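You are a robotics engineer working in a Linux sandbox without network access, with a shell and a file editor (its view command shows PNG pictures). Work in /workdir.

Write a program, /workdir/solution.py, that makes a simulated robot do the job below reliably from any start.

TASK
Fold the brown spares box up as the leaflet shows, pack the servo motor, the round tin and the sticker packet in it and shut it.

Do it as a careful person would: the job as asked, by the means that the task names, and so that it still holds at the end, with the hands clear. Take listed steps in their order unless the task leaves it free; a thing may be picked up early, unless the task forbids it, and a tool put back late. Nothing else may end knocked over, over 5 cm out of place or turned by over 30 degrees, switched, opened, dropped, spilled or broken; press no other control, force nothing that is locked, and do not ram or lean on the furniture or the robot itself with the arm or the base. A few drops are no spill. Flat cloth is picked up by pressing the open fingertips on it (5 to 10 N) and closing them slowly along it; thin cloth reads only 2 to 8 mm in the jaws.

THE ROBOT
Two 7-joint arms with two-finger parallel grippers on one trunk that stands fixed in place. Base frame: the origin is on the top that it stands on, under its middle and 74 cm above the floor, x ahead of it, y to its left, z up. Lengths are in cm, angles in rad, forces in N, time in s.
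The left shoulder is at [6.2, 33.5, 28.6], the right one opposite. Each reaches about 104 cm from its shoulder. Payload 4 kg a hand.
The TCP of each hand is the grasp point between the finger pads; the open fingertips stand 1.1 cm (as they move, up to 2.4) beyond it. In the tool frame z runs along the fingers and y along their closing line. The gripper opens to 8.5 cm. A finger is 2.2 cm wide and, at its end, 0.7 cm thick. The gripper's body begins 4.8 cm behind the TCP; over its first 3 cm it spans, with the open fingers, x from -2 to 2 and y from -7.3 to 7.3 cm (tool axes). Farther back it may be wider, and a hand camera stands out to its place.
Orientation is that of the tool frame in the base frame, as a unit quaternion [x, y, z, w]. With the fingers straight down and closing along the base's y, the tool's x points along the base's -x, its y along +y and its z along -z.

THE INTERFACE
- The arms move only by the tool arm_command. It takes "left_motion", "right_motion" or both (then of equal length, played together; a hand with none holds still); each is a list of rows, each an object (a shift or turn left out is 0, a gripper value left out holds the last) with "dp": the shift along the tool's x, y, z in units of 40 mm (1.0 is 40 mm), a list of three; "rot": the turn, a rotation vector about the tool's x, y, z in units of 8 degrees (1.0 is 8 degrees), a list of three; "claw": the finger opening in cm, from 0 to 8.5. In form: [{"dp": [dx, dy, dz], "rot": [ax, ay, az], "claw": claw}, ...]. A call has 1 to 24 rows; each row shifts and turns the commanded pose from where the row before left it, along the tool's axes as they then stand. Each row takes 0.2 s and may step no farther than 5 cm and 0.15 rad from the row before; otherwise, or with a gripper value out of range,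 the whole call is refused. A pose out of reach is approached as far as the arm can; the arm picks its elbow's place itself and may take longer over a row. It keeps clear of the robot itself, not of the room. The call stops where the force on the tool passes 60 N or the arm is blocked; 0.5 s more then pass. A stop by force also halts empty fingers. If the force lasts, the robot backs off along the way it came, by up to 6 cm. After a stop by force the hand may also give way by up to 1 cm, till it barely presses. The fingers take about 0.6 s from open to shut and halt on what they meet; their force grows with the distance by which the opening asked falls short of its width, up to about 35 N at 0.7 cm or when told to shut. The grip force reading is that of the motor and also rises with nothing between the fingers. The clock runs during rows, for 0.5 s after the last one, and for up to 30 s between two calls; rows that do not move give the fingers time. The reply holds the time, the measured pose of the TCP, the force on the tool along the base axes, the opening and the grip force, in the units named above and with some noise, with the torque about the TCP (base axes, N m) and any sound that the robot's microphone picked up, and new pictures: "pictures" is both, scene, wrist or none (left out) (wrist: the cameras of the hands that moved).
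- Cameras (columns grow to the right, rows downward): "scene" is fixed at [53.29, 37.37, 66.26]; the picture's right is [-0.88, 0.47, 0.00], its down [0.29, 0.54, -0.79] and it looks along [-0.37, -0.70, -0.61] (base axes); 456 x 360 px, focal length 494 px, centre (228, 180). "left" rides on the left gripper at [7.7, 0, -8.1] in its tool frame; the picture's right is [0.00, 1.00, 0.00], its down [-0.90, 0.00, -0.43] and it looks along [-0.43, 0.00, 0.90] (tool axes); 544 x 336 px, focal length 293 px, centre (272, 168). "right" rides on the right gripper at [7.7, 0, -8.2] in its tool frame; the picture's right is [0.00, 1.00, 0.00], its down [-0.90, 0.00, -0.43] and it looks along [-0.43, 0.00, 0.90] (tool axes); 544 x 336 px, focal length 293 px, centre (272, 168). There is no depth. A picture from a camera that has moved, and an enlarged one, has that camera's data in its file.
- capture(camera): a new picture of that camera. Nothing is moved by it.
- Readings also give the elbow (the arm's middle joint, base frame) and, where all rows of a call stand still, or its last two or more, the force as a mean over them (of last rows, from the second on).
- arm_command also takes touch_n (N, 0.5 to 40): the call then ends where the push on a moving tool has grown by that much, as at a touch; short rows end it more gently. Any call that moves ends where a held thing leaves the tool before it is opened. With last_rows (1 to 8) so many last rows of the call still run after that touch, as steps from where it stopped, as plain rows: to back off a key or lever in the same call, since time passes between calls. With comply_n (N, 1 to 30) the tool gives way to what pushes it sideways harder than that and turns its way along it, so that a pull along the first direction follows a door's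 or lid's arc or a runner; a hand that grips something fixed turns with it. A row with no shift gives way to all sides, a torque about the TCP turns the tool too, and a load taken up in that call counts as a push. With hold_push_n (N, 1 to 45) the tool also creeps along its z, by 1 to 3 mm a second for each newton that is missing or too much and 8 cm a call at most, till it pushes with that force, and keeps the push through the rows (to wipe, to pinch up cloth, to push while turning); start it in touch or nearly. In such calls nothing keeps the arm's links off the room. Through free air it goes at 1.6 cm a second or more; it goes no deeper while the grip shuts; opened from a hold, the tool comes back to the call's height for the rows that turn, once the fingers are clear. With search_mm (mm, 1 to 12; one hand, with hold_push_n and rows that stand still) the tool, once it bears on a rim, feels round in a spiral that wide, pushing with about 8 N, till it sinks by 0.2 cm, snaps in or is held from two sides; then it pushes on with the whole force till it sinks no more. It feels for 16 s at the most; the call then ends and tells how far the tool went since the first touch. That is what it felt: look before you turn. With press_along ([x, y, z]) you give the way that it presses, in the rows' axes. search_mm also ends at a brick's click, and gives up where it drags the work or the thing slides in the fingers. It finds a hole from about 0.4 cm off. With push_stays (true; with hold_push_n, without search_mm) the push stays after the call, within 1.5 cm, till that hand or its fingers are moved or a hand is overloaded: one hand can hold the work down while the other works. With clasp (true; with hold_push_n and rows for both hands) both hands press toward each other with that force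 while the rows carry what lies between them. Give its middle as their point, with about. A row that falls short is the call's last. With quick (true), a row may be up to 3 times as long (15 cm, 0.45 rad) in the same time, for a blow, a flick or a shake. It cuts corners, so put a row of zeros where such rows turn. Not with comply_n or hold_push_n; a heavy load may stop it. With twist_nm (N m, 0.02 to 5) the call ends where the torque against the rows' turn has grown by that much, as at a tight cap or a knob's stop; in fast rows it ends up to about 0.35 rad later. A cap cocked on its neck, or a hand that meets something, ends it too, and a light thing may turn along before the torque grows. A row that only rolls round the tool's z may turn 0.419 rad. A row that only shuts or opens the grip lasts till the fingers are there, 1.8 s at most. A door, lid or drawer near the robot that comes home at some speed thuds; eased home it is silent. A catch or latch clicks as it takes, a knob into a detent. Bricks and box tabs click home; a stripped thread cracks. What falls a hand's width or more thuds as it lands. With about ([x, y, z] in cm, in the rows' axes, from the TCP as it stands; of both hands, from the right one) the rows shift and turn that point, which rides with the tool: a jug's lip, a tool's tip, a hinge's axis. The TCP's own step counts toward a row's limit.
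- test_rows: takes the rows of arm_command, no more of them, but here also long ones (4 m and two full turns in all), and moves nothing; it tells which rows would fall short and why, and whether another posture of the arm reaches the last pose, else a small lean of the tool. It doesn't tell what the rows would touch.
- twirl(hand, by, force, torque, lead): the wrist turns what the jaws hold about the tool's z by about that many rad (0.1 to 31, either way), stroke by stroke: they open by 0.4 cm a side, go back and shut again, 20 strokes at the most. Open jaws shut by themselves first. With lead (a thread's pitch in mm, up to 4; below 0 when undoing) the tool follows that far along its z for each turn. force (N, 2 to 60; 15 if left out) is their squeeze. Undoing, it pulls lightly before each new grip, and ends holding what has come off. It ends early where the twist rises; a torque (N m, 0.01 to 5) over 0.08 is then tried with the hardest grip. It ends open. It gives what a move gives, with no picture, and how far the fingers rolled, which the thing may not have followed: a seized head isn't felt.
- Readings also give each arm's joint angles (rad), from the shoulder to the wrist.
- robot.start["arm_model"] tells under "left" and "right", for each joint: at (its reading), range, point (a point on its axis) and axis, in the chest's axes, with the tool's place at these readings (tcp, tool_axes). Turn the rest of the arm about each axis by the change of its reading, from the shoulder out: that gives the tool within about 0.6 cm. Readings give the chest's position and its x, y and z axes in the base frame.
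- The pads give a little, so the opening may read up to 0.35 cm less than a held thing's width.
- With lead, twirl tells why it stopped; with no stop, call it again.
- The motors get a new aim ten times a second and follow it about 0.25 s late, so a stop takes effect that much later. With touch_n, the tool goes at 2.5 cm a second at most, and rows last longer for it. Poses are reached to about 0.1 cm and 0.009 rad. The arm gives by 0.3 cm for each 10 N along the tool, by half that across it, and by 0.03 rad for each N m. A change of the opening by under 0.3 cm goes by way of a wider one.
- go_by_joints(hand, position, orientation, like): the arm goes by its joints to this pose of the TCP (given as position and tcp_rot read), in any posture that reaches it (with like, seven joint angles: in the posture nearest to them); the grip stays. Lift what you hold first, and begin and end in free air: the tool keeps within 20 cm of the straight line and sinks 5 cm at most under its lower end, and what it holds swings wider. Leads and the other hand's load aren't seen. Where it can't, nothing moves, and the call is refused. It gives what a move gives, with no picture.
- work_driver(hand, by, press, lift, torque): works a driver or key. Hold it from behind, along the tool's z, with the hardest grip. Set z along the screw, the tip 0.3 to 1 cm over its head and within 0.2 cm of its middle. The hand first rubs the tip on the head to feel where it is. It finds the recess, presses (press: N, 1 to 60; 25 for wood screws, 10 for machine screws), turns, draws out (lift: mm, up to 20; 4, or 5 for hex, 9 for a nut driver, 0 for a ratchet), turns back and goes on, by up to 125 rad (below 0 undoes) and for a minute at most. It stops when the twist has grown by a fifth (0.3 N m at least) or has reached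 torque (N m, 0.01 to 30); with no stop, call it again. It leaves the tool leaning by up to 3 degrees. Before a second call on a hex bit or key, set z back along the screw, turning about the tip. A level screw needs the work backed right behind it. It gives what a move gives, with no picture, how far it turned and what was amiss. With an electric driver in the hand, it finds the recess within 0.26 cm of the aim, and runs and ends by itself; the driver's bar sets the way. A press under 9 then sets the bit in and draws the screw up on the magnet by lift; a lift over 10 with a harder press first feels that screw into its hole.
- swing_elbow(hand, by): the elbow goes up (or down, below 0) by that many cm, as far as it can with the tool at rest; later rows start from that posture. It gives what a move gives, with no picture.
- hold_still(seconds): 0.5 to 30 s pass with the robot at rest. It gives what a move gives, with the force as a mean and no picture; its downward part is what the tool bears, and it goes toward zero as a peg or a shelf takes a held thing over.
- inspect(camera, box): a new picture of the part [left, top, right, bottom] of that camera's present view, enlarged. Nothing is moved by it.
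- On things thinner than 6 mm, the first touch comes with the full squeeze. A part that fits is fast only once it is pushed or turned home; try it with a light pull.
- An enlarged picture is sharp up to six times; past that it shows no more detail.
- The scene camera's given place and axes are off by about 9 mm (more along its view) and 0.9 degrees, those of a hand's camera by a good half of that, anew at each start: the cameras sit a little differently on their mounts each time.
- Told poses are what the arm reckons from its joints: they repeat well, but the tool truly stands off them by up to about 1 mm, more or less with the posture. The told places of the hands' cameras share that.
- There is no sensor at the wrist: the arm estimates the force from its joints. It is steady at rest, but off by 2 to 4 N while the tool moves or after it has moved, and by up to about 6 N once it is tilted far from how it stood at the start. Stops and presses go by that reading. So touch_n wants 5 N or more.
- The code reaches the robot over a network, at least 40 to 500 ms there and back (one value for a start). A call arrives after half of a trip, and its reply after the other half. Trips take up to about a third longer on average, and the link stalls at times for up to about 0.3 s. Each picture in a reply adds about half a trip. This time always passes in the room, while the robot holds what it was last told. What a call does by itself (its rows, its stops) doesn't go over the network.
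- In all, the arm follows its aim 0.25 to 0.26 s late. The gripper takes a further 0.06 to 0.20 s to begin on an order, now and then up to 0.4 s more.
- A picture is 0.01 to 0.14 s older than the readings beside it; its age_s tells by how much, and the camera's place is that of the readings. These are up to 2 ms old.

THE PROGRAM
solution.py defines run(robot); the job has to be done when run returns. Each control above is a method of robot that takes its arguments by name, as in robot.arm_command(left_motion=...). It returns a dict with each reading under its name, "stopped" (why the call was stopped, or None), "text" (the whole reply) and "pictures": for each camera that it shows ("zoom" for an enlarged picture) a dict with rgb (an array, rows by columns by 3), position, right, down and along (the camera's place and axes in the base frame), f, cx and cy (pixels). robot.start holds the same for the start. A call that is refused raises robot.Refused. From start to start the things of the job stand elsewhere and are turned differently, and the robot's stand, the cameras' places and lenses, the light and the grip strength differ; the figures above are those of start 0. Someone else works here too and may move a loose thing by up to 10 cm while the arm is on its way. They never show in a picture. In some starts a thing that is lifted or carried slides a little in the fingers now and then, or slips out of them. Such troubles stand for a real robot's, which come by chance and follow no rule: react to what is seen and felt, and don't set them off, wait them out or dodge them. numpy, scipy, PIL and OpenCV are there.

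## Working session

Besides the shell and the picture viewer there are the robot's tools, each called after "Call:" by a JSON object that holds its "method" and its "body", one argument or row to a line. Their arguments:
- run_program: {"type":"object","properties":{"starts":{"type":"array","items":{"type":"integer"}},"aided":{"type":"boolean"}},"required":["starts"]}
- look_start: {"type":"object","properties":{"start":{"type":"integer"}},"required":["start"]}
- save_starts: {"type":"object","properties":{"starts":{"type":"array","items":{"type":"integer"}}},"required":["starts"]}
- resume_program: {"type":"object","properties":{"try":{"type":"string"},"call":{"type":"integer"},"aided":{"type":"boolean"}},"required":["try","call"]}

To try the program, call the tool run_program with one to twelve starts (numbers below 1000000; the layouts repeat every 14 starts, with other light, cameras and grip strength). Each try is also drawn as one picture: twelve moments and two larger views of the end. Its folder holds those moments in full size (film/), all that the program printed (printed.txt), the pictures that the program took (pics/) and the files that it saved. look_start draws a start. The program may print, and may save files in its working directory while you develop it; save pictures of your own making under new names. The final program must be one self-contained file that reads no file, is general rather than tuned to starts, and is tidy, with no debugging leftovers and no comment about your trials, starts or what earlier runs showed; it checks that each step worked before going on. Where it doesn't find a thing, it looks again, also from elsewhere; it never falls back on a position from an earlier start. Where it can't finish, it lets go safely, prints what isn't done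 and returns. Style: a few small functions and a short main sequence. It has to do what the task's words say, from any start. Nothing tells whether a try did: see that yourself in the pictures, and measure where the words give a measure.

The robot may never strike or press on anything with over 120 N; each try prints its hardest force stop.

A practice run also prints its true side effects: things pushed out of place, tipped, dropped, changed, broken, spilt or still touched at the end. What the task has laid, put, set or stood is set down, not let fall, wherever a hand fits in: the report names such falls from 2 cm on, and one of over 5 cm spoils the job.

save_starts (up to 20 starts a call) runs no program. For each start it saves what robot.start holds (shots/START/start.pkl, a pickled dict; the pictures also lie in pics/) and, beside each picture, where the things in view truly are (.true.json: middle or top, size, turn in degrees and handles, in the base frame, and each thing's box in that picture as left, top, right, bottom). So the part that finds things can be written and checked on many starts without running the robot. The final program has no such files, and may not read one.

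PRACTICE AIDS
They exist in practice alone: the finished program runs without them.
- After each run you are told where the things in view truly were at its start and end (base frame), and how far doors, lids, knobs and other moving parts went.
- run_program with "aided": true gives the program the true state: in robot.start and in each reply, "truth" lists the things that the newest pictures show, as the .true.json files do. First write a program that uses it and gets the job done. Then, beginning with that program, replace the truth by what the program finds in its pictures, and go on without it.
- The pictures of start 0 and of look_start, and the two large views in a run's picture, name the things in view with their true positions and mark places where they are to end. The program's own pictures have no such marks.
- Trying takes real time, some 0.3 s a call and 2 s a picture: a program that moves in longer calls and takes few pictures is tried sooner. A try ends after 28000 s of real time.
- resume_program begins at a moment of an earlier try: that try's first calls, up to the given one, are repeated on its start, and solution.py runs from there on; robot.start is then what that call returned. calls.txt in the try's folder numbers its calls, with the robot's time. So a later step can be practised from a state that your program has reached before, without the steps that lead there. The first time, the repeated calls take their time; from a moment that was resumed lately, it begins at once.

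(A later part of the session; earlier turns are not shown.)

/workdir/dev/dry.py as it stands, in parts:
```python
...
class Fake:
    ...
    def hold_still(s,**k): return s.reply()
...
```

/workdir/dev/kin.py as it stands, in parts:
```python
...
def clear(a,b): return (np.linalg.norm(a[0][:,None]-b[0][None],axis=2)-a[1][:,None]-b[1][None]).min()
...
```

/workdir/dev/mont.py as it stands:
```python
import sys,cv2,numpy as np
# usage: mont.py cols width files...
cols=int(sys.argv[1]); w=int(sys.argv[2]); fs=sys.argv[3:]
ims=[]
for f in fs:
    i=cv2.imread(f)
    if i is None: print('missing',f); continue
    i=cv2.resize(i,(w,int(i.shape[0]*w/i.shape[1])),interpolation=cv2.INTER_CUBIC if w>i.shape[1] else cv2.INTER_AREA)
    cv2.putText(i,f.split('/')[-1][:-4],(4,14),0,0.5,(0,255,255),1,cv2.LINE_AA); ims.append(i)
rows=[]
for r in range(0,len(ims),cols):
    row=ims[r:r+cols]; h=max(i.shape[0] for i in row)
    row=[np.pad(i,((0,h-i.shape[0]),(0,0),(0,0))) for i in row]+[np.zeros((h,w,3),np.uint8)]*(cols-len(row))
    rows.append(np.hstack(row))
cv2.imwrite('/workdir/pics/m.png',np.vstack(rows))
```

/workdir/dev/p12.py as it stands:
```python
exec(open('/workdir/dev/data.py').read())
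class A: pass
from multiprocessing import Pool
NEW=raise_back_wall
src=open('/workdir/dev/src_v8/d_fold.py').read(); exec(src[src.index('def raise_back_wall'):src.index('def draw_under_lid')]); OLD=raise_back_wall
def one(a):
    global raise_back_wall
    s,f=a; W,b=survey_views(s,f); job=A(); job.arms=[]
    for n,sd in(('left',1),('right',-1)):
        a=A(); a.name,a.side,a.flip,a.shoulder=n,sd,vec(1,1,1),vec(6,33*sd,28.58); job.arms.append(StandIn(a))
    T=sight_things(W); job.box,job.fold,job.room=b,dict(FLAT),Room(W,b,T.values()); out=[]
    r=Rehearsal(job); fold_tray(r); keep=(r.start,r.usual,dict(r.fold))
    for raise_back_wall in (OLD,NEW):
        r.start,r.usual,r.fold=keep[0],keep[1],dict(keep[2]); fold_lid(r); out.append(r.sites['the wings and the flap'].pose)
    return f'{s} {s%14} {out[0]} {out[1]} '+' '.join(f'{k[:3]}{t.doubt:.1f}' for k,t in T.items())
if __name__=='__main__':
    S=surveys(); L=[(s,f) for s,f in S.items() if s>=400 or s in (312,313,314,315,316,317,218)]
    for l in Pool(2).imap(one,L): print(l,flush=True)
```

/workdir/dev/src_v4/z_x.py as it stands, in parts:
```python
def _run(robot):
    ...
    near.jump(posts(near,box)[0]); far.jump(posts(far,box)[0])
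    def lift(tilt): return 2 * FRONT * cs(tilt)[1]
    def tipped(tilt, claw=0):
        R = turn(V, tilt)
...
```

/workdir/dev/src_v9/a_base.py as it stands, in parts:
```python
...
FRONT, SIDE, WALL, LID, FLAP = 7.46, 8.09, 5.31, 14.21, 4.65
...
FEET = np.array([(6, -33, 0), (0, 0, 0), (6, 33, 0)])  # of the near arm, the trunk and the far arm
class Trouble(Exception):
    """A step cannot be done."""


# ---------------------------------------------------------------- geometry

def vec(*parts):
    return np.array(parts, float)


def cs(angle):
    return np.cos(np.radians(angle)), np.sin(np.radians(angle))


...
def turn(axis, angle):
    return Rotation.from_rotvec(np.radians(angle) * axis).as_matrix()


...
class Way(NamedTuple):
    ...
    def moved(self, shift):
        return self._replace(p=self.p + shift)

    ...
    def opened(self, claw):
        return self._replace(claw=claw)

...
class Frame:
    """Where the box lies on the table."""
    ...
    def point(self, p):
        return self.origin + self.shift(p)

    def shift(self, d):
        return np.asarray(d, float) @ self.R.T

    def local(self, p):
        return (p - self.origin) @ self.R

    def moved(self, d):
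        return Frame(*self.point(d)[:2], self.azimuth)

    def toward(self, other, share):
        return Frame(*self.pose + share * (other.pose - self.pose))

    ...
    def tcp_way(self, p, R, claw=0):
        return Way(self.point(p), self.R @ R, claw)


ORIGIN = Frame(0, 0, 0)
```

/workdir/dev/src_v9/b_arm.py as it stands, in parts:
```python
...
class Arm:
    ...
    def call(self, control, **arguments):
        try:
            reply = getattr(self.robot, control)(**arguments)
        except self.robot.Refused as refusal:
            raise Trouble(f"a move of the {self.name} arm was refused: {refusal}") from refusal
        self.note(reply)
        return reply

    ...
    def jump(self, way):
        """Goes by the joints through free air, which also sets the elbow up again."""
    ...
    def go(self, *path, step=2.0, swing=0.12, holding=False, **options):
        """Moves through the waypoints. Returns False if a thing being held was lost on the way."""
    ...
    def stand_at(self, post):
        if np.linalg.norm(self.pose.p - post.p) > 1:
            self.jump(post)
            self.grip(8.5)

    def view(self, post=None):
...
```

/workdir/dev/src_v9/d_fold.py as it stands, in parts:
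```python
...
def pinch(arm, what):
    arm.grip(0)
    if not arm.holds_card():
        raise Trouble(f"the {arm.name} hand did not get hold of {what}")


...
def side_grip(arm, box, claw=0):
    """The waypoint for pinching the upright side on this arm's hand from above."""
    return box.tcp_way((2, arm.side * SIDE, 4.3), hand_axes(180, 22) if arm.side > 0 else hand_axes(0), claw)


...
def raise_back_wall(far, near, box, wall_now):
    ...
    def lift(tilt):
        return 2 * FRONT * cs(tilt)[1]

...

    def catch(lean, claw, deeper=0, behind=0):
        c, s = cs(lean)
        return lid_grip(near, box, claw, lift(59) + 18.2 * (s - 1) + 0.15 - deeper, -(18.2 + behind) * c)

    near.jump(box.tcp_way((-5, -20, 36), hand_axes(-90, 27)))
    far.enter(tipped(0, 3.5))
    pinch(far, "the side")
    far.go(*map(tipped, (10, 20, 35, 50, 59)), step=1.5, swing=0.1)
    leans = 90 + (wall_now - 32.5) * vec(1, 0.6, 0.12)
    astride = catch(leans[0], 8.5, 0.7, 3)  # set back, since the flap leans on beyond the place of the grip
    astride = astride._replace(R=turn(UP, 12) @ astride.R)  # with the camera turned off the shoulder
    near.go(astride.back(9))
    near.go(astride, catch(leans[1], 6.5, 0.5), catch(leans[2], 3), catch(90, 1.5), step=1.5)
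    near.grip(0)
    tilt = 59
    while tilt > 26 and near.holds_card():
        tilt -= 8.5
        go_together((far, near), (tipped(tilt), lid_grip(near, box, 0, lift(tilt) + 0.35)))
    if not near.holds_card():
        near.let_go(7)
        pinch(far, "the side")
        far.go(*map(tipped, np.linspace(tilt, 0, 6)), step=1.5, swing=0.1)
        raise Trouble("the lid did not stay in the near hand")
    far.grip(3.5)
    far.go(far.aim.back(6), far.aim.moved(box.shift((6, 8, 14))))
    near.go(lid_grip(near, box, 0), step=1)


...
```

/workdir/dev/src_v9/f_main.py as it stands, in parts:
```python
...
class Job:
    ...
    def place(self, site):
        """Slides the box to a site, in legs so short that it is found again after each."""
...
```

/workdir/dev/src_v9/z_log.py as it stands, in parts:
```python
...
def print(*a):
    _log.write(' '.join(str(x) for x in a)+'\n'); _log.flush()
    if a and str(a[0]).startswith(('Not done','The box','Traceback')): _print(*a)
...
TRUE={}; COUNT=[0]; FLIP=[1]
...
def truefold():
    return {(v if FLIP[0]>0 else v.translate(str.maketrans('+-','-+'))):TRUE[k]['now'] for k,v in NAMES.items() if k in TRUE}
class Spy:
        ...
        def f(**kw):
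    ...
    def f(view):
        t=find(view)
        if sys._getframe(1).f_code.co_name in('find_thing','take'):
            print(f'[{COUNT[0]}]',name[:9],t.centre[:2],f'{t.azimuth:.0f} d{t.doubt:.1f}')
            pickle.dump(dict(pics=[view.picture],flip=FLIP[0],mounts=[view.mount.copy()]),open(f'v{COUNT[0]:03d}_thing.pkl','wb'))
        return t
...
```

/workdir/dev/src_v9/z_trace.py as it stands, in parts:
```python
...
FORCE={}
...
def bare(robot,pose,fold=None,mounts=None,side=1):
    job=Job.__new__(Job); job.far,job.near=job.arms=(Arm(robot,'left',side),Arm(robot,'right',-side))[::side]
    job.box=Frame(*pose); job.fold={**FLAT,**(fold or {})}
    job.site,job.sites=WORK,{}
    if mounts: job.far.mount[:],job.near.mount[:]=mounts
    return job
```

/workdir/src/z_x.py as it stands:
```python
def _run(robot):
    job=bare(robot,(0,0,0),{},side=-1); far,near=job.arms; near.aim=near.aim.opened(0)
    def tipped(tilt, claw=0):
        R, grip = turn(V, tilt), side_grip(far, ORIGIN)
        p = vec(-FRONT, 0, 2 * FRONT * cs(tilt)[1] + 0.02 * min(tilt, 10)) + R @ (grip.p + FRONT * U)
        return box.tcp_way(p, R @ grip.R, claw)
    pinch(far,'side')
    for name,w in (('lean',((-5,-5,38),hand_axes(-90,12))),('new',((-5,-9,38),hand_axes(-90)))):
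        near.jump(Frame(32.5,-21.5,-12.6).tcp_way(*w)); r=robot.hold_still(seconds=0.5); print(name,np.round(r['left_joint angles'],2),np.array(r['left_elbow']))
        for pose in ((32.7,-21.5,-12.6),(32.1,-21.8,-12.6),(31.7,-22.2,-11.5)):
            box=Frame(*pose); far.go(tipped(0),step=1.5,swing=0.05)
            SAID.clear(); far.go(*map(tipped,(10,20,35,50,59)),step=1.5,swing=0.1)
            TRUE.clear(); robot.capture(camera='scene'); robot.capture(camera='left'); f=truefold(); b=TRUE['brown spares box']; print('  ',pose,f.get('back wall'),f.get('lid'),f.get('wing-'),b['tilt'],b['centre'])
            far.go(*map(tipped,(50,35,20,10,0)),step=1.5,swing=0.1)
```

Call:
{"method": "resume_program", "body": {
  "try": "083_start512",
  "call": 370,
  "aided": true
}}

```text
start 512: the program ran to its end; ended at 993 s after 37 calls; force stops 0; side effects: spares right dust is still touched; spares left side is still touched; picture: runs/094_start512/film.png
truly, at the start (base frame, cm): brown spares box middle [19.9, 16.3, 0.1], turned 140.0 degrees; servo motor middle [20.5, 42.2, 1.0], turned 19.0 degrees; brown spares box inside top [19.8, 16.2, 0.2], turned 140.0 degrees; round tin middle [42.2, 27.6, 1.0], turned 11.0 degrees; sticker packet middle [34.4, 35.1, 0.9], turned 19.0 degrees; leaflet middle [34.3, -7.0, 13.8], turned -139.0 degrees; brown spares box left side middle [28.1, 9.4, 0.1], turned to -0.0 degrees (shut 90.0, open 0.0); brown spares box left front ear middle [34.6, 17.1, 0.1], turned to -0.0 degrees (shut 90.0, open 0.0); brown spares box left back ear middle [21.6, 1.7, 0.1], turned to 0.0 degrees (shut 90.0, open 0.0); brown spares box front wall middle [26.4, 24.0, 0.1], turned to -0.0 degrees (shut 90.0, open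 0.0); brown spares box wall top middle [28.3, 26.2, 0.1], turned to -0.0 degrees (shut 90.0, open 0.0); brown spares box inner wall middle [30.1, 28.4, 0.1], turned to -0.0 degrees (shut 90.0, open 0.0); brown spares box back wall middle [13.4, 8.6, 0.1], turned to -0.0 degrees (shut 90.0, open 0.0); brown spares box left lid wing middle [14.3, -5.5, 0.1], turned to 0.0 degrees (shut 90.0, open 0.0); brown spares box right side middle [11.7, 23.2, 0.1], turned to -0.0 degrees (shut 90.0, open 0.0); brown spares box lid middle [7.1, 1.1, 0.1], turned to 0.0 degrees (shut 90.0, open 0.0)
truly, at the end (base frame, cm): brown spares box middle [31.4, 22.0, 0.4], turned 104.0 degrees; servo motor middle [20.5, 42.2, 1.0], turned 19.0 degrees; brown spares box inside top [31.3, 21.9, 0.5], turned 104.0 degrees; round tin middle [23.5, 49.4, 1.0], turned 54.0 degrees; sticker packet middle [53.8, 14.1, 0.9], turned -21.0 degrees; brown spares box left side middle [33.4, 14.1, 2.8], turned to 91.5 degrees (shut 90.0, open 0.0); brown spares box left back ear middle [25.9, 15.1, 2.7], turned to 94.7 degrees (shut 90.0, open 0.0); brown spares box inner wall middle [38.1, 23.6, 3.0], turned to 88.2 degrees (shut 90.0, open 0.0); brown spares box wall top middle [38.4, 23.6, 5.7], turned to 91.1 degrees (shut 90.0, open 0.0); brown spares box front wall middle [38.6, 23.8, 3.0], turned to 89.5 degrees (shut 90.0, open 0.0); brown spares box back wall middle [21.8, 19.5, 1.4], turned to 23.4 degrees (shut 90.0, open 0.0); brown spares box right back ear middle [23.2, 25.2, 3.1], turned to 91.3 degrees (shut 90.0, open 0.0); brown spares box right side middle [29.4, 29.7, 3.3], turned to 89.9 degrees (shut 90.0, open 0.0); brown spares box left lid wing middle [15.3, 7.6, 5.2],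 turned to 0.2 degrees (shut 90.0, open 0.0); leaflet middle [34.3, -7.0, 13.8], turned -139.0 degrees; brown spares box lid middle [13.2, 17.1, 5.3], turned to 0.5 degrees (shut 90.0, open 0.0)
truly, parts that move: brown spares box left side turns from 90 (shut) to 0 (open) degrees: -0 at the start, -0 to 91.5 on the way, 91.5 at the end; brown spares box left front ear turns from 90 (shut) to 0 (open) degrees: -0 at the start, -0 to 89.6 on the way, 89.6 at the end; brown spares box left back ear turns from 90 (shut) to 0 (open) degrees: 0 at the start, 0 to 94.9 on the way, 94.7 at the end; brown spares box front wall turns from 90 (shut) to 0 (open) degrees: -0 at the start, -0 to 89.5 on the way, 89.5 at the end; brown spares box wall top turns from 90 (shut) to 0 (open) degrees: -0 at the start, -0 to 92 on the way, 91.1 at the end; brown spares box inner wall turns from 90 (shut) to 0 (open) degrees: -0 at the start, -0 to 88.2 on the way, 88.2 at the end; brown spares box back wall turns from 90 (shut) to 0 (open) degrees: -0 at the start, -76.3 to 28.5 on the way, 23.4 at the end; brown spares box left lid wing turns from 90 (shut) to 0 (open) degrees: 0 at the start, 0 to 0.2 on the way, 0.2 at the end
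```

```bash
cd /workdir && cat runs/094_start512/log.txt; cp dev/solution_v9.py solution.py; python3 dev/mont.py 3 456 $(ls runs/094_start512/pics/4*_scene.png | tail -6)
```

```text
lean [ 0.  -0.3 -0.   1.9 -0.2  1.5 -1.8] [-6.2 34.1 68.9]
   (32.7, -21.5, -12.6) -20.8 None None 59 [29.0, 20.6, 6.7]
   (32.1, -21.8, -12.6) -69.4 None None 59 [28.3, 20.8, 6.6]
   (31.7, -22.2, -11.5) -76.3 None None 58 [27.6, 21.0, 6.5]
new [ 0.1 -0.3 -0.   1.9 -0.   1.6 -2. ] [-5.2 35.3 69.1]
   (32.7, -21.5, -12.6) -35.5 None None 59 [28.9, 20.7, 6.5]
   (32.1, -21.8, -12.6) -67.6 None None 59 [28.2, 20.9, 6.5]
   (31.7, -22.2, -11.5) -74.3 None None 58 [27.5, 21.0, 6.4]
```

View /workdir/pics/m.png

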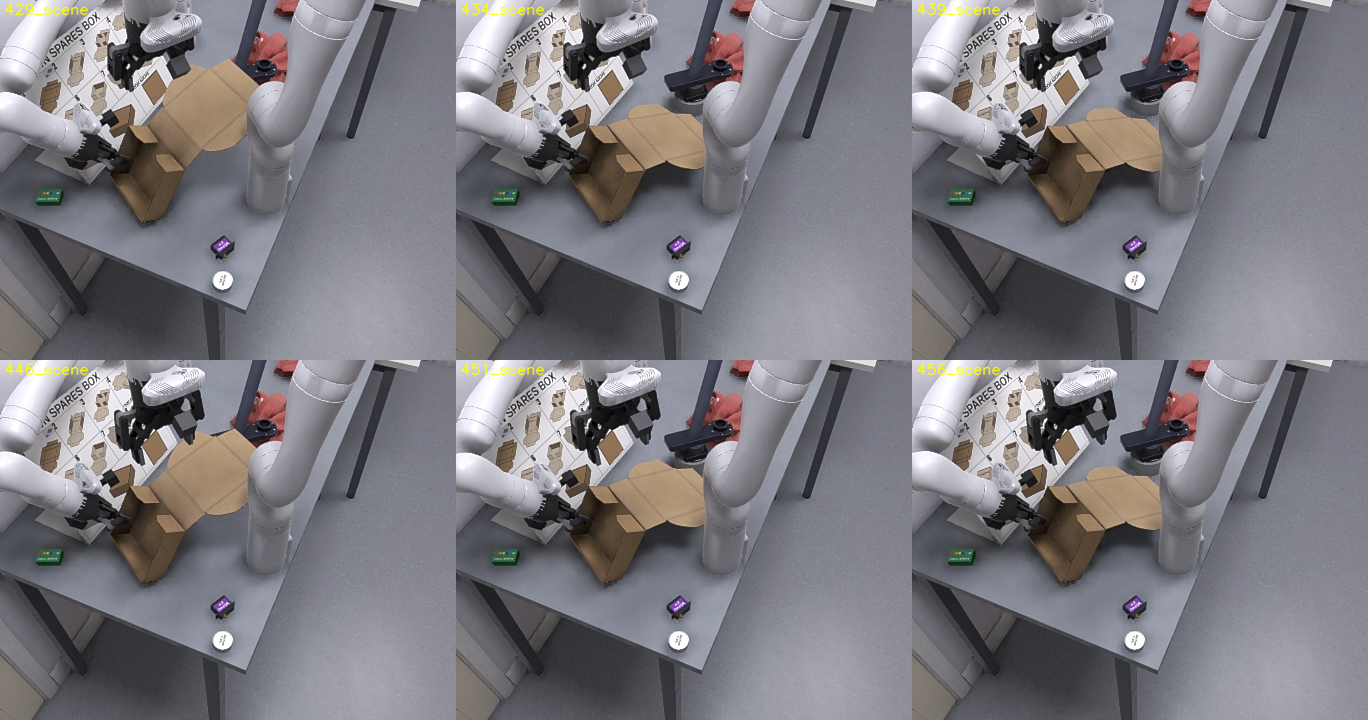

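```bash
cd /workdir && python3 - <<'E'
s=open('src/d_fold.py').read()
s=s.replace('''    def catch(lean, claw, deeper=0, behind=0):''','''    def tip(tilts):  # slid so far forward meanwhile that the wing passes the near arm's foot and shoulder
        ahead = box.shift(U) * np.clip(box.local(FEET[0])[0] + 27.5, 0, 4)
        far.go(*[tipped(t).moved(ahead * np.interp(t, (35, 50, 59), (1, 0.7, 0))) for t in tilts], step=1.5, swing=0.1)

    def catch(lean, claw, deeper=0, behind=0):''')
s=s.replace("    far.go(*map(tipped, (10, 20, 35, 50, 59)), step=1.5, swing=0.1)\n","    tip((0, 10, 20, 35, 50, 59))\n")
s=s.replace("        far.go(*map(tipped, np.linspace(tilt, 0, 6)), step=1.5, swing=0.1)\n","        tip(np.linspace(tilt, 0, 6))\n")
open('src/d_fold.py','w').write(s)
s=open('src/a_base.py').read()
s=s.replace('''    """A step cannot be done."""
''','''    """A step cannot be done."""


class Refusal(Trouble):
    """The robot would not make a move."""
''')
open('src/a_base.py','w').write(s)
s=open('src/b_arm.py').read()
s=s.replace('''raise Trouble(f"a move of the {self.name} arm was refused''','''raise Refusal(f"a move of the {self.name} arm was refused''')
s=s.replace('''        if np.linalg.norm(self.pose.p - post.p) > 1:
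            self.jump(post)
            self.grip(8.5)
''','''        """Goes to a place to look from or, if there is no way to it, to one a little farther out."""
        if np.linalg.norm(self.pose.p - post.p) > 1:
            try:
                self.jump(post)
            except Refusal:
                self.jump(post.moved(6 * U))
            self.grip(8.5)
''')
open('src/b_arm.py','w').write(s)
open('src/z_x.py','w').write('''def _run(robot):
    job=bare(robot,(0,0,0),{},side=-1); far,near=job.arms; near.aim=near.aim.opened(0)
    def tipped(tilt, claw=0):
        R, grip = turn(V, tilt), side_grip(far, ORIGIN)
        p = vec(-FRONT, 0, 2 * FRONT * cs(tilt)[1] + 0.02 * min(tilt, 10)) + R @ (grip.p + FRONT * U)
        return box.tcp_way(p, R @ grip.R, claw)
    def tip(tilts):
        ahead = box.shift(U) * np.clip(box.local(FEET[0])[0] + 27.5, 0, 4)
        far.go(*[tipped(t).moved(ahead * np.interp(t, (35, 50, 59), (1, 0.7, 0))) for t in tilts], step=1.5, swing=0.1)
    def say(l):
        TRUE.clear(); robot.capture(camera='scene'); f=truefold(); b=TRUE['brown spares box']; print('  ',l,f.get('back wall'),f.get('lid'),f.get('wing-'),b['tilt'],b['centre'],b['yaw'],TRUE.get('leaflet',{}).get('centre'),FORCE['right'])
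    pinch(far,'side')
    for pose in ((32.7,-21.5,-12.6),(32.1,-21.8,-12.6),(31.7,-22.2,-11.5),(33.8,-21.6,-16)):
        box=Frame(*pose); far.go(tipped(0),step=1.5,swing=0.05)
        tip((0,10,20,35,50,59)); say(pose); tip(np.linspace(59,0,6)); say('down')
''')
E
dev/mk.sh src/[a-f]_*.py src/z_log.py src/z_trace.py src/z_x.py; (timeout 400 python3 dev/p12.py > /tmp/p12.txt 2>&1 &)
```

```text
(no output)
```

Call:
{"method": "resume_program", "body": {
  "try": "083_start512",
  "call": 370,
  "aided": true
}}

```text
start 512: the program ran to its end; ended at 978 s after 23 calls; force stops 0; side effects: spares left side is still touched; picture: runs/095_start512/film.png
truly, at the start (base frame, cm): brown spares box middle [19.9, 16.3, 0.1], turned 140.0 degrees; servo motor middle [20.5, 42.2, 1.0], turned 19.0 degrees; brown spares box inside top [19.8, 16.2, 0.2], turned 140.0 degrees; round tin middle [42.2, 27.6, 1.0], turned 11.0 degrees; sticker packet middle [34.4, 35.1, 0.9], turned 19.0 degrees; leaflet middle [34.3, -7.0, 13.8], turned -139.0 degrees; brown spares box left side middle [28.1, 9.4, 0.1], turned to -0.0 degrees (shut 90.0, open 0.0); brown spares box left front ear middle [34.6, 17.1, 0.1], turned to -0.0 degrees (shut 90.0, open 0.0); brown spares box left back ear middle [21.6, 1.7, 0.1], turned to 0.0 degrees (shut 90.0, open 0.0); brown spares box front wall middle [26.4, 24.0, 0.1], turned to -0.0 degrees (shut 90.0, open 0.0); brown spares box wall top middle [28.3, 26.2, 0.1], turned to -0.0 degrees (shut 90.0, open 0.0); brown spares box inner wall middle [30.1, 28.4, 0.1], turned to -0.0 degrees (shut 90.0, open 0.0); brown spares box back wall middle [13.4, 8.6, 0.1], turned to -0.0 degrees (shut 90.0, open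 0.0); brown spares box left lid wing middle [14.3, -5.5, 0.1], turned to 0.0 degrees (shut 90.0, open 0.0); brown spares box right side middle [11.7, 23.2, 0.1], turned to -0.0 degrees (shut 90.0, open 0.0); brown spares box lid middle [7.1, 1.1, 0.1], turned to 0.0 degrees (shut 90.0, open 0.0)
truly, at the end (base frame, cm): brown spares box middle [37.5, 22.7, 0.2], turned 106.0 degrees; servo motor middle [20.5, 42.2, 1.0], turned 19.0 degrees; brown spares box inside top [37.4, 22.7, 0.3], turned 106.0 degrees; round tin middle [23.5, 49.4, 1.0], turned 54.0 degrees; sticker packet middle [53.8, 14.1, 0.9], turned -21.0 degrees; brown spares box left side middle [39.7, 14.9, 2.8], turned to 90.2 degrees (shut 90.0, open 0.0); brown spares box left back ear middle [32.2, 15.7, 2.8], turned to 94.7 degrees (shut 90.0, open 0.0); brown spares box inner wall middle [44.2, 24.6, 2.8], turned to 87.4 degrees (shut 90.0, open 0.0); brown spares box wall top middle [44.5, 24.7, 5.5], turned to 91.8 degrees (shut 90.0, open 0.0); brown spares box front wall middle [44.7, 24.8, 2.8], turned to 89.5 degrees (shut 90.0, open 0.0); brown spares box back wall middle [27.8, 20.0, 0.2], turned to -0.3 degrees (shut 90.0, open 0.0); brown spares box right back ear middle [29.2, 25.9, 2.9], turned to 91.7 degrees (shut 90.0, open 0.0); brown spares box right side middle [35.3, 30.5, 2.9], turned to 89.9 degrees (shut 90.0, open 0.0); brown spares box left lid wing middle [20.7, 7.8, 0.2], turned to 0.3 degrees (shut 90.0, open 0.0); leaflet middle [34.2, -6.9, 13.8], turned -139.0 degrees; brown spares box lid middle [18.4, 17.3, 0.3], turned to 1.1 degrees (shut 90.0, open 0.0)
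truly, parts that move: brown spares box left side turns from 90 (shut) to 0 (open) degrees: -0 at the start, -0 to 90.9 on the way, 90.2 at the end; brown spares box left front ear turns from 90 (shut) to 0 (open) degrees: -0 at the start, -0 to 89.6 on the way, 89.6 at the end; brown spares box left back ear turns from 90 (shut) to 0 (open) degrees: 0 at the start, 0 to 94.9 on the way, 94.7 at the end; brown spares box front wall turns from 90 (shut) to 0 (open) degrees: -0 at the start, -0 to 89.5 on the way, 89.5 at the end; brown spares box wall top turns from 90 (shut) to 0 (open) degrees: -0 at the start, -0 to 92 on the way, 91.8 at the end; brown spares box inner wall turns from 90 (shut) to 0 (open) degrees: -0 at the start, -0 to 87.4 on the way, 87.4 at the end; brown spares box back wall turns from 90 (shut) to 0 (open) degrees: -0 at the start, -86.2 to 12.5 on the way, -0.3 at the end; brown spares box left lid wing turns from 90 (shut) to 0 (open) degrees: 0 at the start, 0 to 0.3 on the way, 0.3 at the end
```

```bash
cd /workdir && cat runs/095_start512/log.txt /tmp/p12.txt; cp dev/solution_v9.py solution.py
```

```text
   (32.7, -21.5, -12.6) -3.0 None 0.2 59 [29.2, 20.8, 6.8] 102.0 [34.3, -7.0, 13.8] [-2.2  1.9 -1.7]
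   down -0.2 None None 0 [36.5, 22.3, 0.1] 102.0 [34.3, -7.0, 13.8] [-0.4 -0.2 -1.8]
   (32.1, -21.8, -12.6) -54.0 None None 59 [28.4, 20.9, 6.7] 104.0 [34.3, -7.0, 13.8] [ 1.6 -0.9 -1.9]
   down 12.4 None None 0 [35.9, 22.6, 0.1] 103.0 [34.3, -7.0, 13.8] [ 0.6 -1.3 -0.9]
   (31.7, -22.2, -11.5) -86.2 None None 59 [28.1, 21.3, 6.7] 103.0 [34.3, -7.0, 13.8] [ 0.2  0.4 -0.8]
   down -0.0 None None 0 [35.5, 23.1, 0.2] 101.0 [34.3, -7.0, 13.8] [1.1 0.7 0.6]
   (33.8, -21.6, -16) -35.2 None None 59 [30.4, 20.8, 7.1] 106.0 [34.3, -7.0, 13.7] [-1.1 -1.5 -0.8]
   down -0.3 None None 0 [37.5, 22.7, 0.2] 106.0 [34.2, -6.9, 13.8] [ 0.5 -0.2  1.9]
218 8 [ 33.  -22.5 -15.6] [ 33.  -22.5 -15.6] ser0.9 rou0.1 sti0.1
312 4 [ 34.8 -16.3   0. ] [ 34.8 -16.3   0. ] ser0.3 rou0.2 sti0.2
313 5 [ 34.8 -16.3   0. ] [ 34.8 -16.3   0. ] ser0.7 rou0.1 sti0.0
314 6 [ 34.8 -16.3   0. ] [ 34.8 -16.3   0. ] ser0.7 rou0.2 sti0.1
315 7 [ 34.8 -16.3   0. ] [ 34.8 -16.3   0. ] ser0.2 rou0.2 sti0.2
316 8 [ 33. -22. -14.] [ 33. -22. -14.] ser0.3 rou0.1 sti0.1
317 9 [ 34.8 -16.3   0. ] [ 34.8 -16.3   0. ] ser0.8 rou0.2 sti0.2
409 3 [ 34.8 -16.3   0. ] [ 34.8 -16.3   0. ] ser0.4 rou0.2 sti0.1
418 12 [ 34.8 -16.3   0. ] [ 34.8 -16.3   0. ] ser0.7 rou0.2 sti0.2
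500 10 [ 34.8 -16.3   0. ] [ 34.8 -16.3   0. ] ser0.9 rou0.1 sti0.0
501 11 [ 34.8 -16.3   0. ] [ 34.8 -16.3   0. ] ser0.6 rou0.2 sti0.2
503 13 [ 34.8 -16.3   0. ] [ 34.8 -16.3   0. ] ser0.5 rou0.2 sti0.2
504 0 [ 34.8 -16.3   0. ] [ 34.8 -16.3   0. ] ser0.6 rou0.2 sti0.2
505 1 [ 34.8 -16.3   0. ] [ 34.8 -16.3   0. ] ser0.7 rou0.2 sti0.1
510 6 [ 34.8 -16.3   0. ] [ 34.8 -16.3   0. ] ser0.6 rou0.2 sti0.1
511 7 [ 34.8 -16.3   0. ] [ 34.8 -16.3   0. ] ser0.2 rou0.2 sti0.3
512 8 [ 33.  -22.5 -15. ] [ 33.  -22.5 -15. ] ser0.4 rou0.1 sti0.1
526 8 [ 33.5 -22.5 -14.3] [ 33.5 -22.5 -14.3] ser0.5 rou0.1 sti0.1
602 0 [ 34.8 -16.3   0. ] [ 34.8 -16.3   0. ] ser0.6 rou0.2 sti0.1
603 1 [ 34.8 -16.3   0. ] [ 34.8 -16.3   0. ] ser0.4 rou0.2 sti0.2
604 2 [ 34.8 -16.3   0. ] [ 34.8 -16.3   0. ] ser0.6 rou0.2 sti0.2
605 3 [ 34.8 -16.3   0. ] [ 34.8 -16.3   0. ] ser0.4 rou0.2 sti0.2
606 4 [ 34.8 -16.3   0. ] [ 34.8 -16.3   0. ] ser0.3 rou0.2 sti0.2
607 5 [ 34.8 -16.3   0. ] [ 34.8 -16.3   0. ] ser0.9 rou0.1 sti0.1
608 6 [ 34.8 -16.3   0. ] [ 34.8 -16.3   0. ] ser0.2 rou0.2 sti0.1
609 7 [ 34.8 -16.3   0. ] [ 34.8 -16.3   0. ] ser0.6 rou0.2 sti0.3
610 8 [ 32.5 -21.5 -12.6] [ 32.5 -21.5 -12.6] ser0.3 rou0.1 sti0.1
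611 9 [ 34.8 -16.3   0. ] [ 34.8 -16.3   0. ] ser0.7 rou0.2 sti0.1
612 10 [ 34.8 -16.3   0. ] [ 34.8 -16.3   0. ] ser0.8 rou0.1 sti0.1
613 11 [ 34.8 -16.3   0. ] [ 34.8 -16.3   0. ] ser0.6 rou0.2 sti0.3
```

```bash
cd /workdir && python3 - <<'E'
s=open('src/d_fold.py').read()
a=s.index('    def tipped(tilt, claw=0):'); b=s.index('    def catch(')
new='''    def tipped(tilt, claw=0, place=box):
        R, grip = turn(V, tilt), side_grip(far, ORIGIN)
        p = vec(-FRONT, 0, lift(tilt) + 0.02 * min(tilt, 10)) + R @ (grip.p + FRONT * U)
        return place.tcp_way(p, R @ grip.R, claw)

    def tip(tilts):  # by a detour where the wing would else brush the near arm's foot and shoulder
        cramped = np.clip(box.local(FEET[0])[0] + 27.5, 0, 4)
        detour = Frame(*box.point(cramped * U)[:2], box.azimuth - 2 * cramped)
        places = [box.toward(detour, np.interp(tilt, (35, 50, 59), (1, 0.7, 0))) for tilt in tilts]
        far.go(*[tipped(tilt, 0, place) for tilt, place in zip(tilts, places)], step=1.5, swing=0.1)

'''
s=s[:a]+new+s[b:]
open('src/d_fold.py','w').write(s)
x=open('src/z_x.py').read()
a=x.index('    def tipped('); b=x.index('    def say(')
x=x[:a]+'''    def lift(tilt): return 2 * FRONT * cs(tilt)[1]
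'''+new.replace('place=box','place=None').replace('return place.tcp','return (place or box).tcp')+x[b:]
x=x.replace("((32.7,-21.5,-12.6),(32.1,-21.8,-12.6),(31.7,-22.2,-11.5),(33.8,-21.6,-16))","((33.8,-21.6,-16),(32.7,-21.5,-12.6),(32.1,-21.5,-12.6),(32.1,-21.8,-12.6),(31.7,-22.2,-11.5))")
x=x.replace("far.go(tipped(0),step=1.5,swing=0.05)\n","far.go(tipped(0),step=1.5,swing=0.05); say('flat')\n").replace("; say('down')","")
open('src/z_x.py','w').write(x)
E
dev/mk.sh src/[a-f]_*.py src/z_log.py src/z_trace.py src/z_x.py; sed -i 's/if s>=400 or s in (312,313,314,315,316,317,218)/if s>=602 or s in (316,218,512,526,232,418,503)/' dev/p12.py; (timeout 400 python3 dev/p12.py > /tmp/p12.txt 2>&1 &)
```

```text
(no output)
```

Call:
{"method": "resume_program", "body": {
  "try": "083_start512",
  "call": 370,
  "aided": true
}}

```text
start 512: the program ran to its end; ended at 991 s after 28 calls; force stops 0; side effects: spares left side is still touched; picture: runs/096_start512/film.png
truly, at the start (base frame, cm): brown spares box middle [19.9, 16.3, 0.1], turned 140.0 degrees; servo motor middle [20.5, 42.2, 1.0], turned 19.0 degrees; brown spares box inside top [19.8, 16.2, 0.2], turned 140.0 degrees; round tin middle [42.2, 27.6, 1.0], turned 11.0 degrees; sticker packet middle [34.4, 35.1, 0.9], turned 19.0 degrees; leaflet middle [34.3, -7.0, 13.8], turned -139.0 degrees; brown spares box left side middle [28.1, 9.4, 0.1], turned to -0.0 degrees (shut 90.0, open 0.0); brown spares box left front ear middle [34.6, 17.1, 0.1], turned to -0.0 degrees (shut 90.0, open 0.0); brown spares box left back ear middle [21.6, 1.7, 0.1], turned to 0.0 degrees (shut 90.0, open 0.0); brown spares box front wall middle [26.4, 24.0, 0.1], turned to -0.0 degrees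 (shut 90.0, open 0.0); brown spares box wall top middle [28.3, 26.2, 0.1], turned to -0.0 degrees (shut 90.0, open 0.0); brown spares box inner wall middle [30.1, 28.4, 0.1], turned to -0.0 degrees (shut 90.0, open 0.0); brown spares box back wall middle [13.4, 8.6, 0.1], turned to -0.0 degrees (shut 90.0, open 0.0); brown spares box left lid wing middle [14.3, -5.5, 0.1], turned to 0.0 degrees (shut 90.0, open 0.0); brown spares box right side middle [11.7, 23.2, 0.1], turned to -0.0 degrees (shut 90.0, open 0.0); brown spares box lid middle [7.1, 1.1, 0.1], turned to 0.0 degrees (shut 90.0, open 0.0)
truly, at the end (base frame, cm): brown spares box middle [35.7, 23.1, 0.2], turned 109.0 degrees; servo motor middle [20.5, 42.2, 1.0], turned 19.0 degrees; brown spares box inside top [35.6, 23.1, 0.3], turned 109.0 degrees; round tin middle [23.5, 49.4, 1.0], turned 54.0 degrees; sticker packet middle [53.8, 14.1, 0.9], turned -21.0 degrees; brown spares box left side middle [38.4, 15.4, 2.8], turned to 90.3 degrees (shut 90.0, open 0.0); brown spares box left back ear middle [30.8, 15.8, 2.7], turned to 94.7 degrees (shut 90.0, open 0.0); brown spares box inner wall middle [42.3, 25.4, 2.8], turned to 87.4 degrees (shut 90.0, open 0.0); brown spares box wall top middle [42.6, 25.4, 5.5], turned to 91.9 degrees (shut 90.0, open 0.0); brown spares box front wall middle [42.8, 25.5, 2.8], turned to 89.5 degrees (shut 90.0, open 0.0); brown spares box back wall middle [26.1, 19.8, 0.2], turned to 0.0 degrees (shut 90.0, open 0.0); brown spares box right back ear middle [27.2, 25.7, 2.8], turned to 92.0 degrees (shut 90.0, open 0.0); brown spares box right side middle [33.0, 30.7, 2.9], turned to 89.9 degrees (shut 90.0, open 0.0); brown spares box left lid wing middle [19.8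, 7.2, 0.1], turned to 0.3 degrees (shut 90.0, open 0.0); leaflet middle [33.9, -6.4, 13.8], turned -139.0 degrees; brown spares box lid middle [16.9, 16.6, 0.2], turned to -0.0 degrees (shut 90.0, open 0.0)
truly, parts that move: brown spares box left side turns from 90 (shut) to 0 (open) degrees: -0 at the start, -0 to 90.4 on the way, 90.3 at the end; brown spares box left front ear turns from 90 (shut) to 0 (open) degrees: -0 at the start, -0 to 89.6 on the way, 89.6 at the end; brown spares box left back ear turns from 90 (shut) to 0 (open) degrees: 0 at the start, 0 to 94.9 on the way, 94.7 at the end; brown spares box front wall turns from 90 (shut) to 0 (open) degrees: -0 at the start, -0 to 89.5 on the way, 89.5 at the end; brown spares box wall top turns from 90 (shut) to 0 (open) degrees: -0 at the start, -0 to 92 on the way, 91.9 at the end; brown spares box inner wall turns from 90 (shut) to 0 (open) degrees: -0 at the start, -0 to 87.4 on the way, 87.4 at the end; brown spares box back wall turns from 90 (shut) to 0 (open) degrees: -0 at the start, -3.1 to 0.2 on the way, 0 at the end; brown spares box left lid wing turns from 90 (shut) to 0 (open) degrees: 0 at the start, 0 to 0.3 on the way, 0.3 at the end
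```

```bash
cd /workdir && cat runs/096_start512/log.txt /tmp/p12.txt; cp dev/solution_v9.py solution.py
```

```text
   flat -0.0 None None 0 [33.6, 21.6, 0.1] 106.0 [34.3, -7.0, 13.8] [-1.9  0.9 -1. ]
   (33.8, -21.6, -16) -3.1 None 0.2 59 [30.4, 20.8, 7.2] 106.0 [34.3, -7.0, 13.8] [ 0.1  0.7 -2.4]
   flat -0.2 None None 0 [32.6, 21.5, 0.1] 103.0 [33.9, -6.4, 13.8] [ 1.1 -1.1 -1.4]
   (32.7, -21.5, -12.6) -3.1 None 0.2 59 [29.2, 20.8, 6.8] 102.0 [33.9, -6.4, 13.8] [ 0.6  0.9 -1.7]
   flat -0.4 None None 0 [32.0, 21.5, 0.1] 102.0 [33.9, -6.4, 13.8] [ 0.3 -0.7  0. ]
   (32.1, -21.5, -12.6) -3.1 None 0.2 59 [28.6, 20.8, 6.8] 102.0 [33.9, -6.4, 13.8] [ 0.3  1.5 -1. ]
   flat 0.0 None None 0 [32.0, 21.9, 0.1] 102.0 [33.9, -6.4, 13.8] [0.7 1.3 3.3]
   (32.1, -21.8, -12.6) -3.1 None 0.2 59 [28.5, 21.1, 6.6] 102.0 [33.9, -6.4, 13.8] [-0.2  1.1 -1.8]
   flat 0.0 None None 0 [31.6, 22.3, 0.1] 101.0 [33.9, -6.4, 13.8] [1.8 0.6 1.3]
   (31.7, -22.2, -11.5) -3.1 None 0.2 59 [28.2, 21.6, 6.6] 101.0 [33.9, -6.4, 13.8] [-1.4  0.2  0. ]
218 8 [ 33.  -22.5 -15.6] [ 33.  -22.  -13.6] ser0.9 rou0.1 sti0.1
232 8 [ 33.  -22.5 -15.5] [ 33.  -22.  -13.5] ser0.3 rou0.1 sti0.0
316 8 [ 33. -22. -14.] [ 33. -22. -14.] ser0.3 rou0.1 sti0.1
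418 12 [ 34.8 -16.3   0. ] [ 34.8 -16.3   0. ] ser0.7 rou0.2 sti0.2
503 13 [ 34.8 -16.3   0. ] [ 34.8 -16.3   0. ] ser0.5 rou0.2 sti0.2
512 8 [ 33.  -22.5 -15. ] [ 36.5 -22.5  -3. ] ser0.4 rou0.1 sti0.1
526 8 [ 33.5 -22.5 -14.3] [ 33.  -22.  -14.3] ser0.5 rou0.1 sti0.1
602 0 [ 34.8 -16.3   0. ] [ 34.8 -16.3   0. ] ser0.6 rou0.2 sti0.1
603 1 [ 34.8 -16.3   0. ] [ 34.8 -16.3   0. ] ser0.4 rou0.2 sti0.2
604 2 [ 34.8 -16.3   0. ] [ 34.8 -16.3   0. ] ser0.6 rou0.2 sti0.2
605 3 [ 34.8 -16.3   0. ] [ 34.8 -16.3   0. ] ser0.4 rou0.2 sti0.2
606 4 [ 34.8 -16.3   0. ] [ 34.8 -16.3   0. ] ser0.3 rou0.2 sti0.2
607 5 [ 34.8 -16.3   0. ] [ 34.8 -16.3   0. ] ser0.9 rou0.1 sti0.1
608 6 [ 34.8 -16.3   0. ] [ 34.8 -16.3   0. ] ser0.2 rou0.2 sti0.1
609 7 [ 34.8 -16.3   0. ] [ 34.8 -16.3   0. ] ser0.6 rou0.2 sti0.3
610 8 [ 32.5 -21.5 -12.6] [ 32.5 -21.5 -12.6] ser0.3 rou0.1 sti0.1
611 9 [ 34.8 -16.3   0. ] [ 34.8 -16.3   0. ] ser0.7 rou0.2 sti0.1
612 10 [ 34.8 -16.3   0. ] [ 34.8 -16.3   0. ] ser0.8 rou0.1 sti0.1
613 11 [ 34.8 -16.3   0. ] [ 34.8 -16.3   0. ] ser0.6 rou0.2 sti0.3
```

```bash
cd /workdir && python3 - <<'E'
for f in ('src/d_fold.py','src/z_x.py'):
    s=open(f).read()
    s=s.replace('''        cramped = np.clip(box.local(FEET[0])[0] + 27.5, 0, 4)
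        detour = Frame(*box.point(cramped * U)[:2], box.azimuth - 2 * cramped)
''','''        cramped = np.clip(9.5 - np.linalg.norm(box.point((-20, -12.3, 0)) - FEET[0]), 0, 4)
        detour = Frame(*box.point(0.4 * cramped * U)[:2], box.azimuth - 2.2 * cramped)
''')
    open(f,'w').write(s)
x=open('src/z_x.py').read()
x=x[:x.index('    def say(')]+'''    def say(l):
        TRUE.clear(); robot.capture(camera='scene'); r=robot.hold_still(seconds=0.5); f=truefold(); b=TRUE['brown spares box']; print('  ',l,f.get('back wall'),b['tilt'],b['centre'],b['yaw'],TRUE.get('leaflet',{}).get('centre'),'elbow',r['right_elbow'],np.round(r['right_joint angles'],2))
    pinch(far,'side')
    for pose in ((33.8,-21.6,-16),(31.7,-22.2,-11.5)):
        box=Frame(*pose); far.go(tipped(0),step=1.5,swing=0.05); say('flat')
        tip((0,10,20,35)); say(35); tip((50,59)); say(pose)
        if pose[0]<32: robot.swing_elbow(hand='right',by=15); say('swung')
        tip(np.linspace(59,0,6))
    say('end')
'''
open('src/z_x.py','w').write(x)
E
dev/mk.sh src/[a-f]_*.py src/z_log.py src/z_trace.py src/z_x.py
```

```text
(no output)
```

Call:
{"method": "resume_program", "body": {
  "try": "083_start512",
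  "call": 370,
  "aided": true
}}

```text
start 512: the program ran to its end; ended at 971 s after 28 calls; force stops 0; side effects: spares left side is still touched; picture: runs/097_start512/film.png
truly, at the start (base frame, cm): brown spares box middle [19.9, 16.3, 0.1], turned 140.0 degrees; servo motor middle [20.5, 42.2, 1.0], turned 19.0 degrees; brown spares box inside top [19.8, 16.2, 0.2], turned 140.0 degrees; round tin middle [42.2, 27.6, 1.0], turned 11.0 degrees; sticker packet middle [34.4, 35.1, 0.9], turned 19.0 degrees; leaflet middle [34.3, -7.0, 13.8], turned -139.0 degrees; brown spares box left side middle [28.1, 9.4, 0.1], turned to -0.0 degrees (shut 90.0, open 0.0); brown spares box left front ear middle [34.6, 17.1, 0.1], turned to -0.0 degrees (shut 90.0, open 0.0); brown spares box left back ear middle [21.6, 1.7, 0.1], turned to 0.0 degrees (shut 90.0, open 0.0); brown spares box front wall middle [26.4, 24.0, 0.1], turned to -0.0 degrees (shut 90.0, open 0.0); brown spares box wall top middle [28.3, 26.2, 0.1], turned to -0.0 degrees (shut 90.0, open 0.0); brown spares box inner wall middle [30.1, 28.4, 0.1], turned to -0.0 degrees (shut 90.0, open 0.0); brown spares box back wall middle [13.4, 8.6, 0.1], turned to -0.0 degrees (shut 90.0, open 0.0); brown spares box left lid wing middle [14.3, -5.5, 0.1], turned to 0.0 degrees (shut 90.0, open 0.0); brown spares box right side middle [11.7, 23.2, 0.1], turned to -0.0 degrees (shut 90.0, open 0.0); brown spares box lid middle [7.1, 1.1, 0.1], turned to 0.0 degrees (shut 90.0, open 0.0)
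truly, at the end (base frame, cm): brown spares box middle [33.3, 22.7, 0.3], turned 110.0 degrees; servo motor middle [20.5, 42.2, 1.0], turned 19.0 degrees; brown spares box inside top [33.2, 22.6, 0.4], turned 110.0 degrees; round tin middle [23.5, 49.4, 1.0], turned 54.0 degrees; sticker packet middle [53.8, 14.1, 0.9], turned -21.0 degrees; brown spares box left side middle [36.0, 15.0, 2.9], turned to 89.8 degrees (shut 90.0, open 0.0); brown spares box left front ear middle [41.8, 20.2, 3.0], turned to 89.6 degrees (shut 90.0, open 0.0); brown spares box inner wall middle [39.8, 25.0, 3.1], turned to 87.3 degrees (shut 90.0, open 0.0); brown spares box left back ear middle [28.5, 15.3, 2.7], turned to 94.8 degrees (shut 90.0, open 0.0); brown spares box wall top middle [40.0, 25.1, 5.7], turned to 91.9 degrees (shut 90.0, open 0.0); brown spares box front wall middle [40.3, 25.2, 3.1], turned to 89.5 degrees (shut 90.0, open 0.0); brown spares box back wall middle [23.8, 19.2, 0.1], turned to 1.3 degrees (shut 90.0, open 0.0); brown spares box right back ear middle [24.8, 25.2, 2.7], turned to 92.0 degrees (shut 90.0, open 0.0); brown spares box right side middle [30.5, 30.3, 2.9], turned to 89.9 degrees (shut 90.0, open 0.0); leaflet middle [34.2, -6.9, 13.8], turned -139.0 degrees; brown spares box left lid wing middle [17.6, 6.6, 0.1], turned to 0.3 degrees (shut 90.0, open 0.0)
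truly, parts that move: brown spares box left side turns from 90 (shut) to 0 (open) degrees: -0 at the start, -0 to 90.2 on the way, 89.8 at the end; brown spares box left front ear turns from 90 (shut) to 0 (open) degrees: -0 at the start, -0 to 89.6 on the way, 89.6 at the end; brown spares box left back ear turns from 90 (shut) to 0 (open) degrees: 0 at the start, 0 to 94.9 on the way, 94.8 at the end; brown spares box front wall turns from 90 (shut) to 0 (open) degrees: -0 at the start, -0 to 89.5 on the way, 89.5 at the end; brown spares box wall top turns from 90 (shut) to 0 (open) degrees: -0 at the start, -0 to 92 on the way, 91.9 at the end; brown spares box inner wall turns from 90 (shut) to 0 (open) degrees: -0 at the start, -0 to 87.3 on the way, 87.3 at the end; brown spares box back wall turns from 90 (shut) to 0 (open) degrees: -0 at the start, -5.5 to 1.3 on the way, 1.3 at the end; brown spares box left lid wing turns from 90 (shut) to 0 (open) degrees: 0 at the start, 0 to 0.3 on the way, 0.3 at the end
```

```bash
cd /workdir && cat runs/097_start512/log.txt; cp dev/solution_v9.py solution.py;  python3 dev/mont.py 3 456 $(ls runs/097_start512/pics/4*_scene.png | tail -8 | head -7 | sed -n '1,3p;5,7p')
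```

```text
   flat 0.0 0 [33.7, 21.6, 0.1] 106.0 [34.3, -7.0, 13.8] elbow [18.2, -5.59, 58.09] [1.2 0.8 0.1 1.7 0.6 0.5 1.8]
   35 -3.2 35 [33.4, 21.4, 4.6] 111.0 [34.3, -7.0, 13.8] elbow [33.81, -8.5, 48.62] [ 0.7  1.1 -0.4  0.9  0.2  1.4  2.5]
   (33.8, -21.6, -16) -3.2 56 [30.4, 20.7, 7.0] 106.0 [34.3, -7.0, 13.7] elbow [37.02, -6.02, 37.6] [ 0.7  1.4 -0.5  0.4  0.1  1.9  2.5]
   flat 0.8 1 [31.6, 22.3, 0.2] 101.0 [34.2, -6.9, 13.8] elbow [16.41, -4.99, 58.22] [1.2 0.8 0.1 1.7 0.6 0.5 1.7]
   35 -4.3 30 [32.1, 22.1, 4.2] 110.0 [34.2, -6.9, 13.8] elbow [33.28, -8.31, 49.01] [ 0.8  1.1 -0.4  1.   0.2  1.3  2.4]
   (31.7, -22.2, -11.5) -5.3 53 [27.8, 21.0, 6.5] 105.0 [34.2, -6.9, 13.8] elbow [37.38, -7.81, 40.89] [ 0.7  1.3 -0.5  0.7  0.   1.7  2.4]
[23] right hand out of reach, approached as far as the arm can: row 1
   swung -5.5 54 [27.7, 21.0, 6.4] 105.0 [34.2, -6.9, 13.8] elbow [36.21, -6.8, 41.59] [ 0.7  1.3 -0.3  0.7 -0.1  1.7  2.4]
   end 1.3 1 [33.3, 22.7, 0.3] 110.0 [34.2, -6.9, 13.8] elbow [17.5, -5.21, 57.99] [1.2 0.8 0.1 1.7 0.4 0.4 2. ]
```

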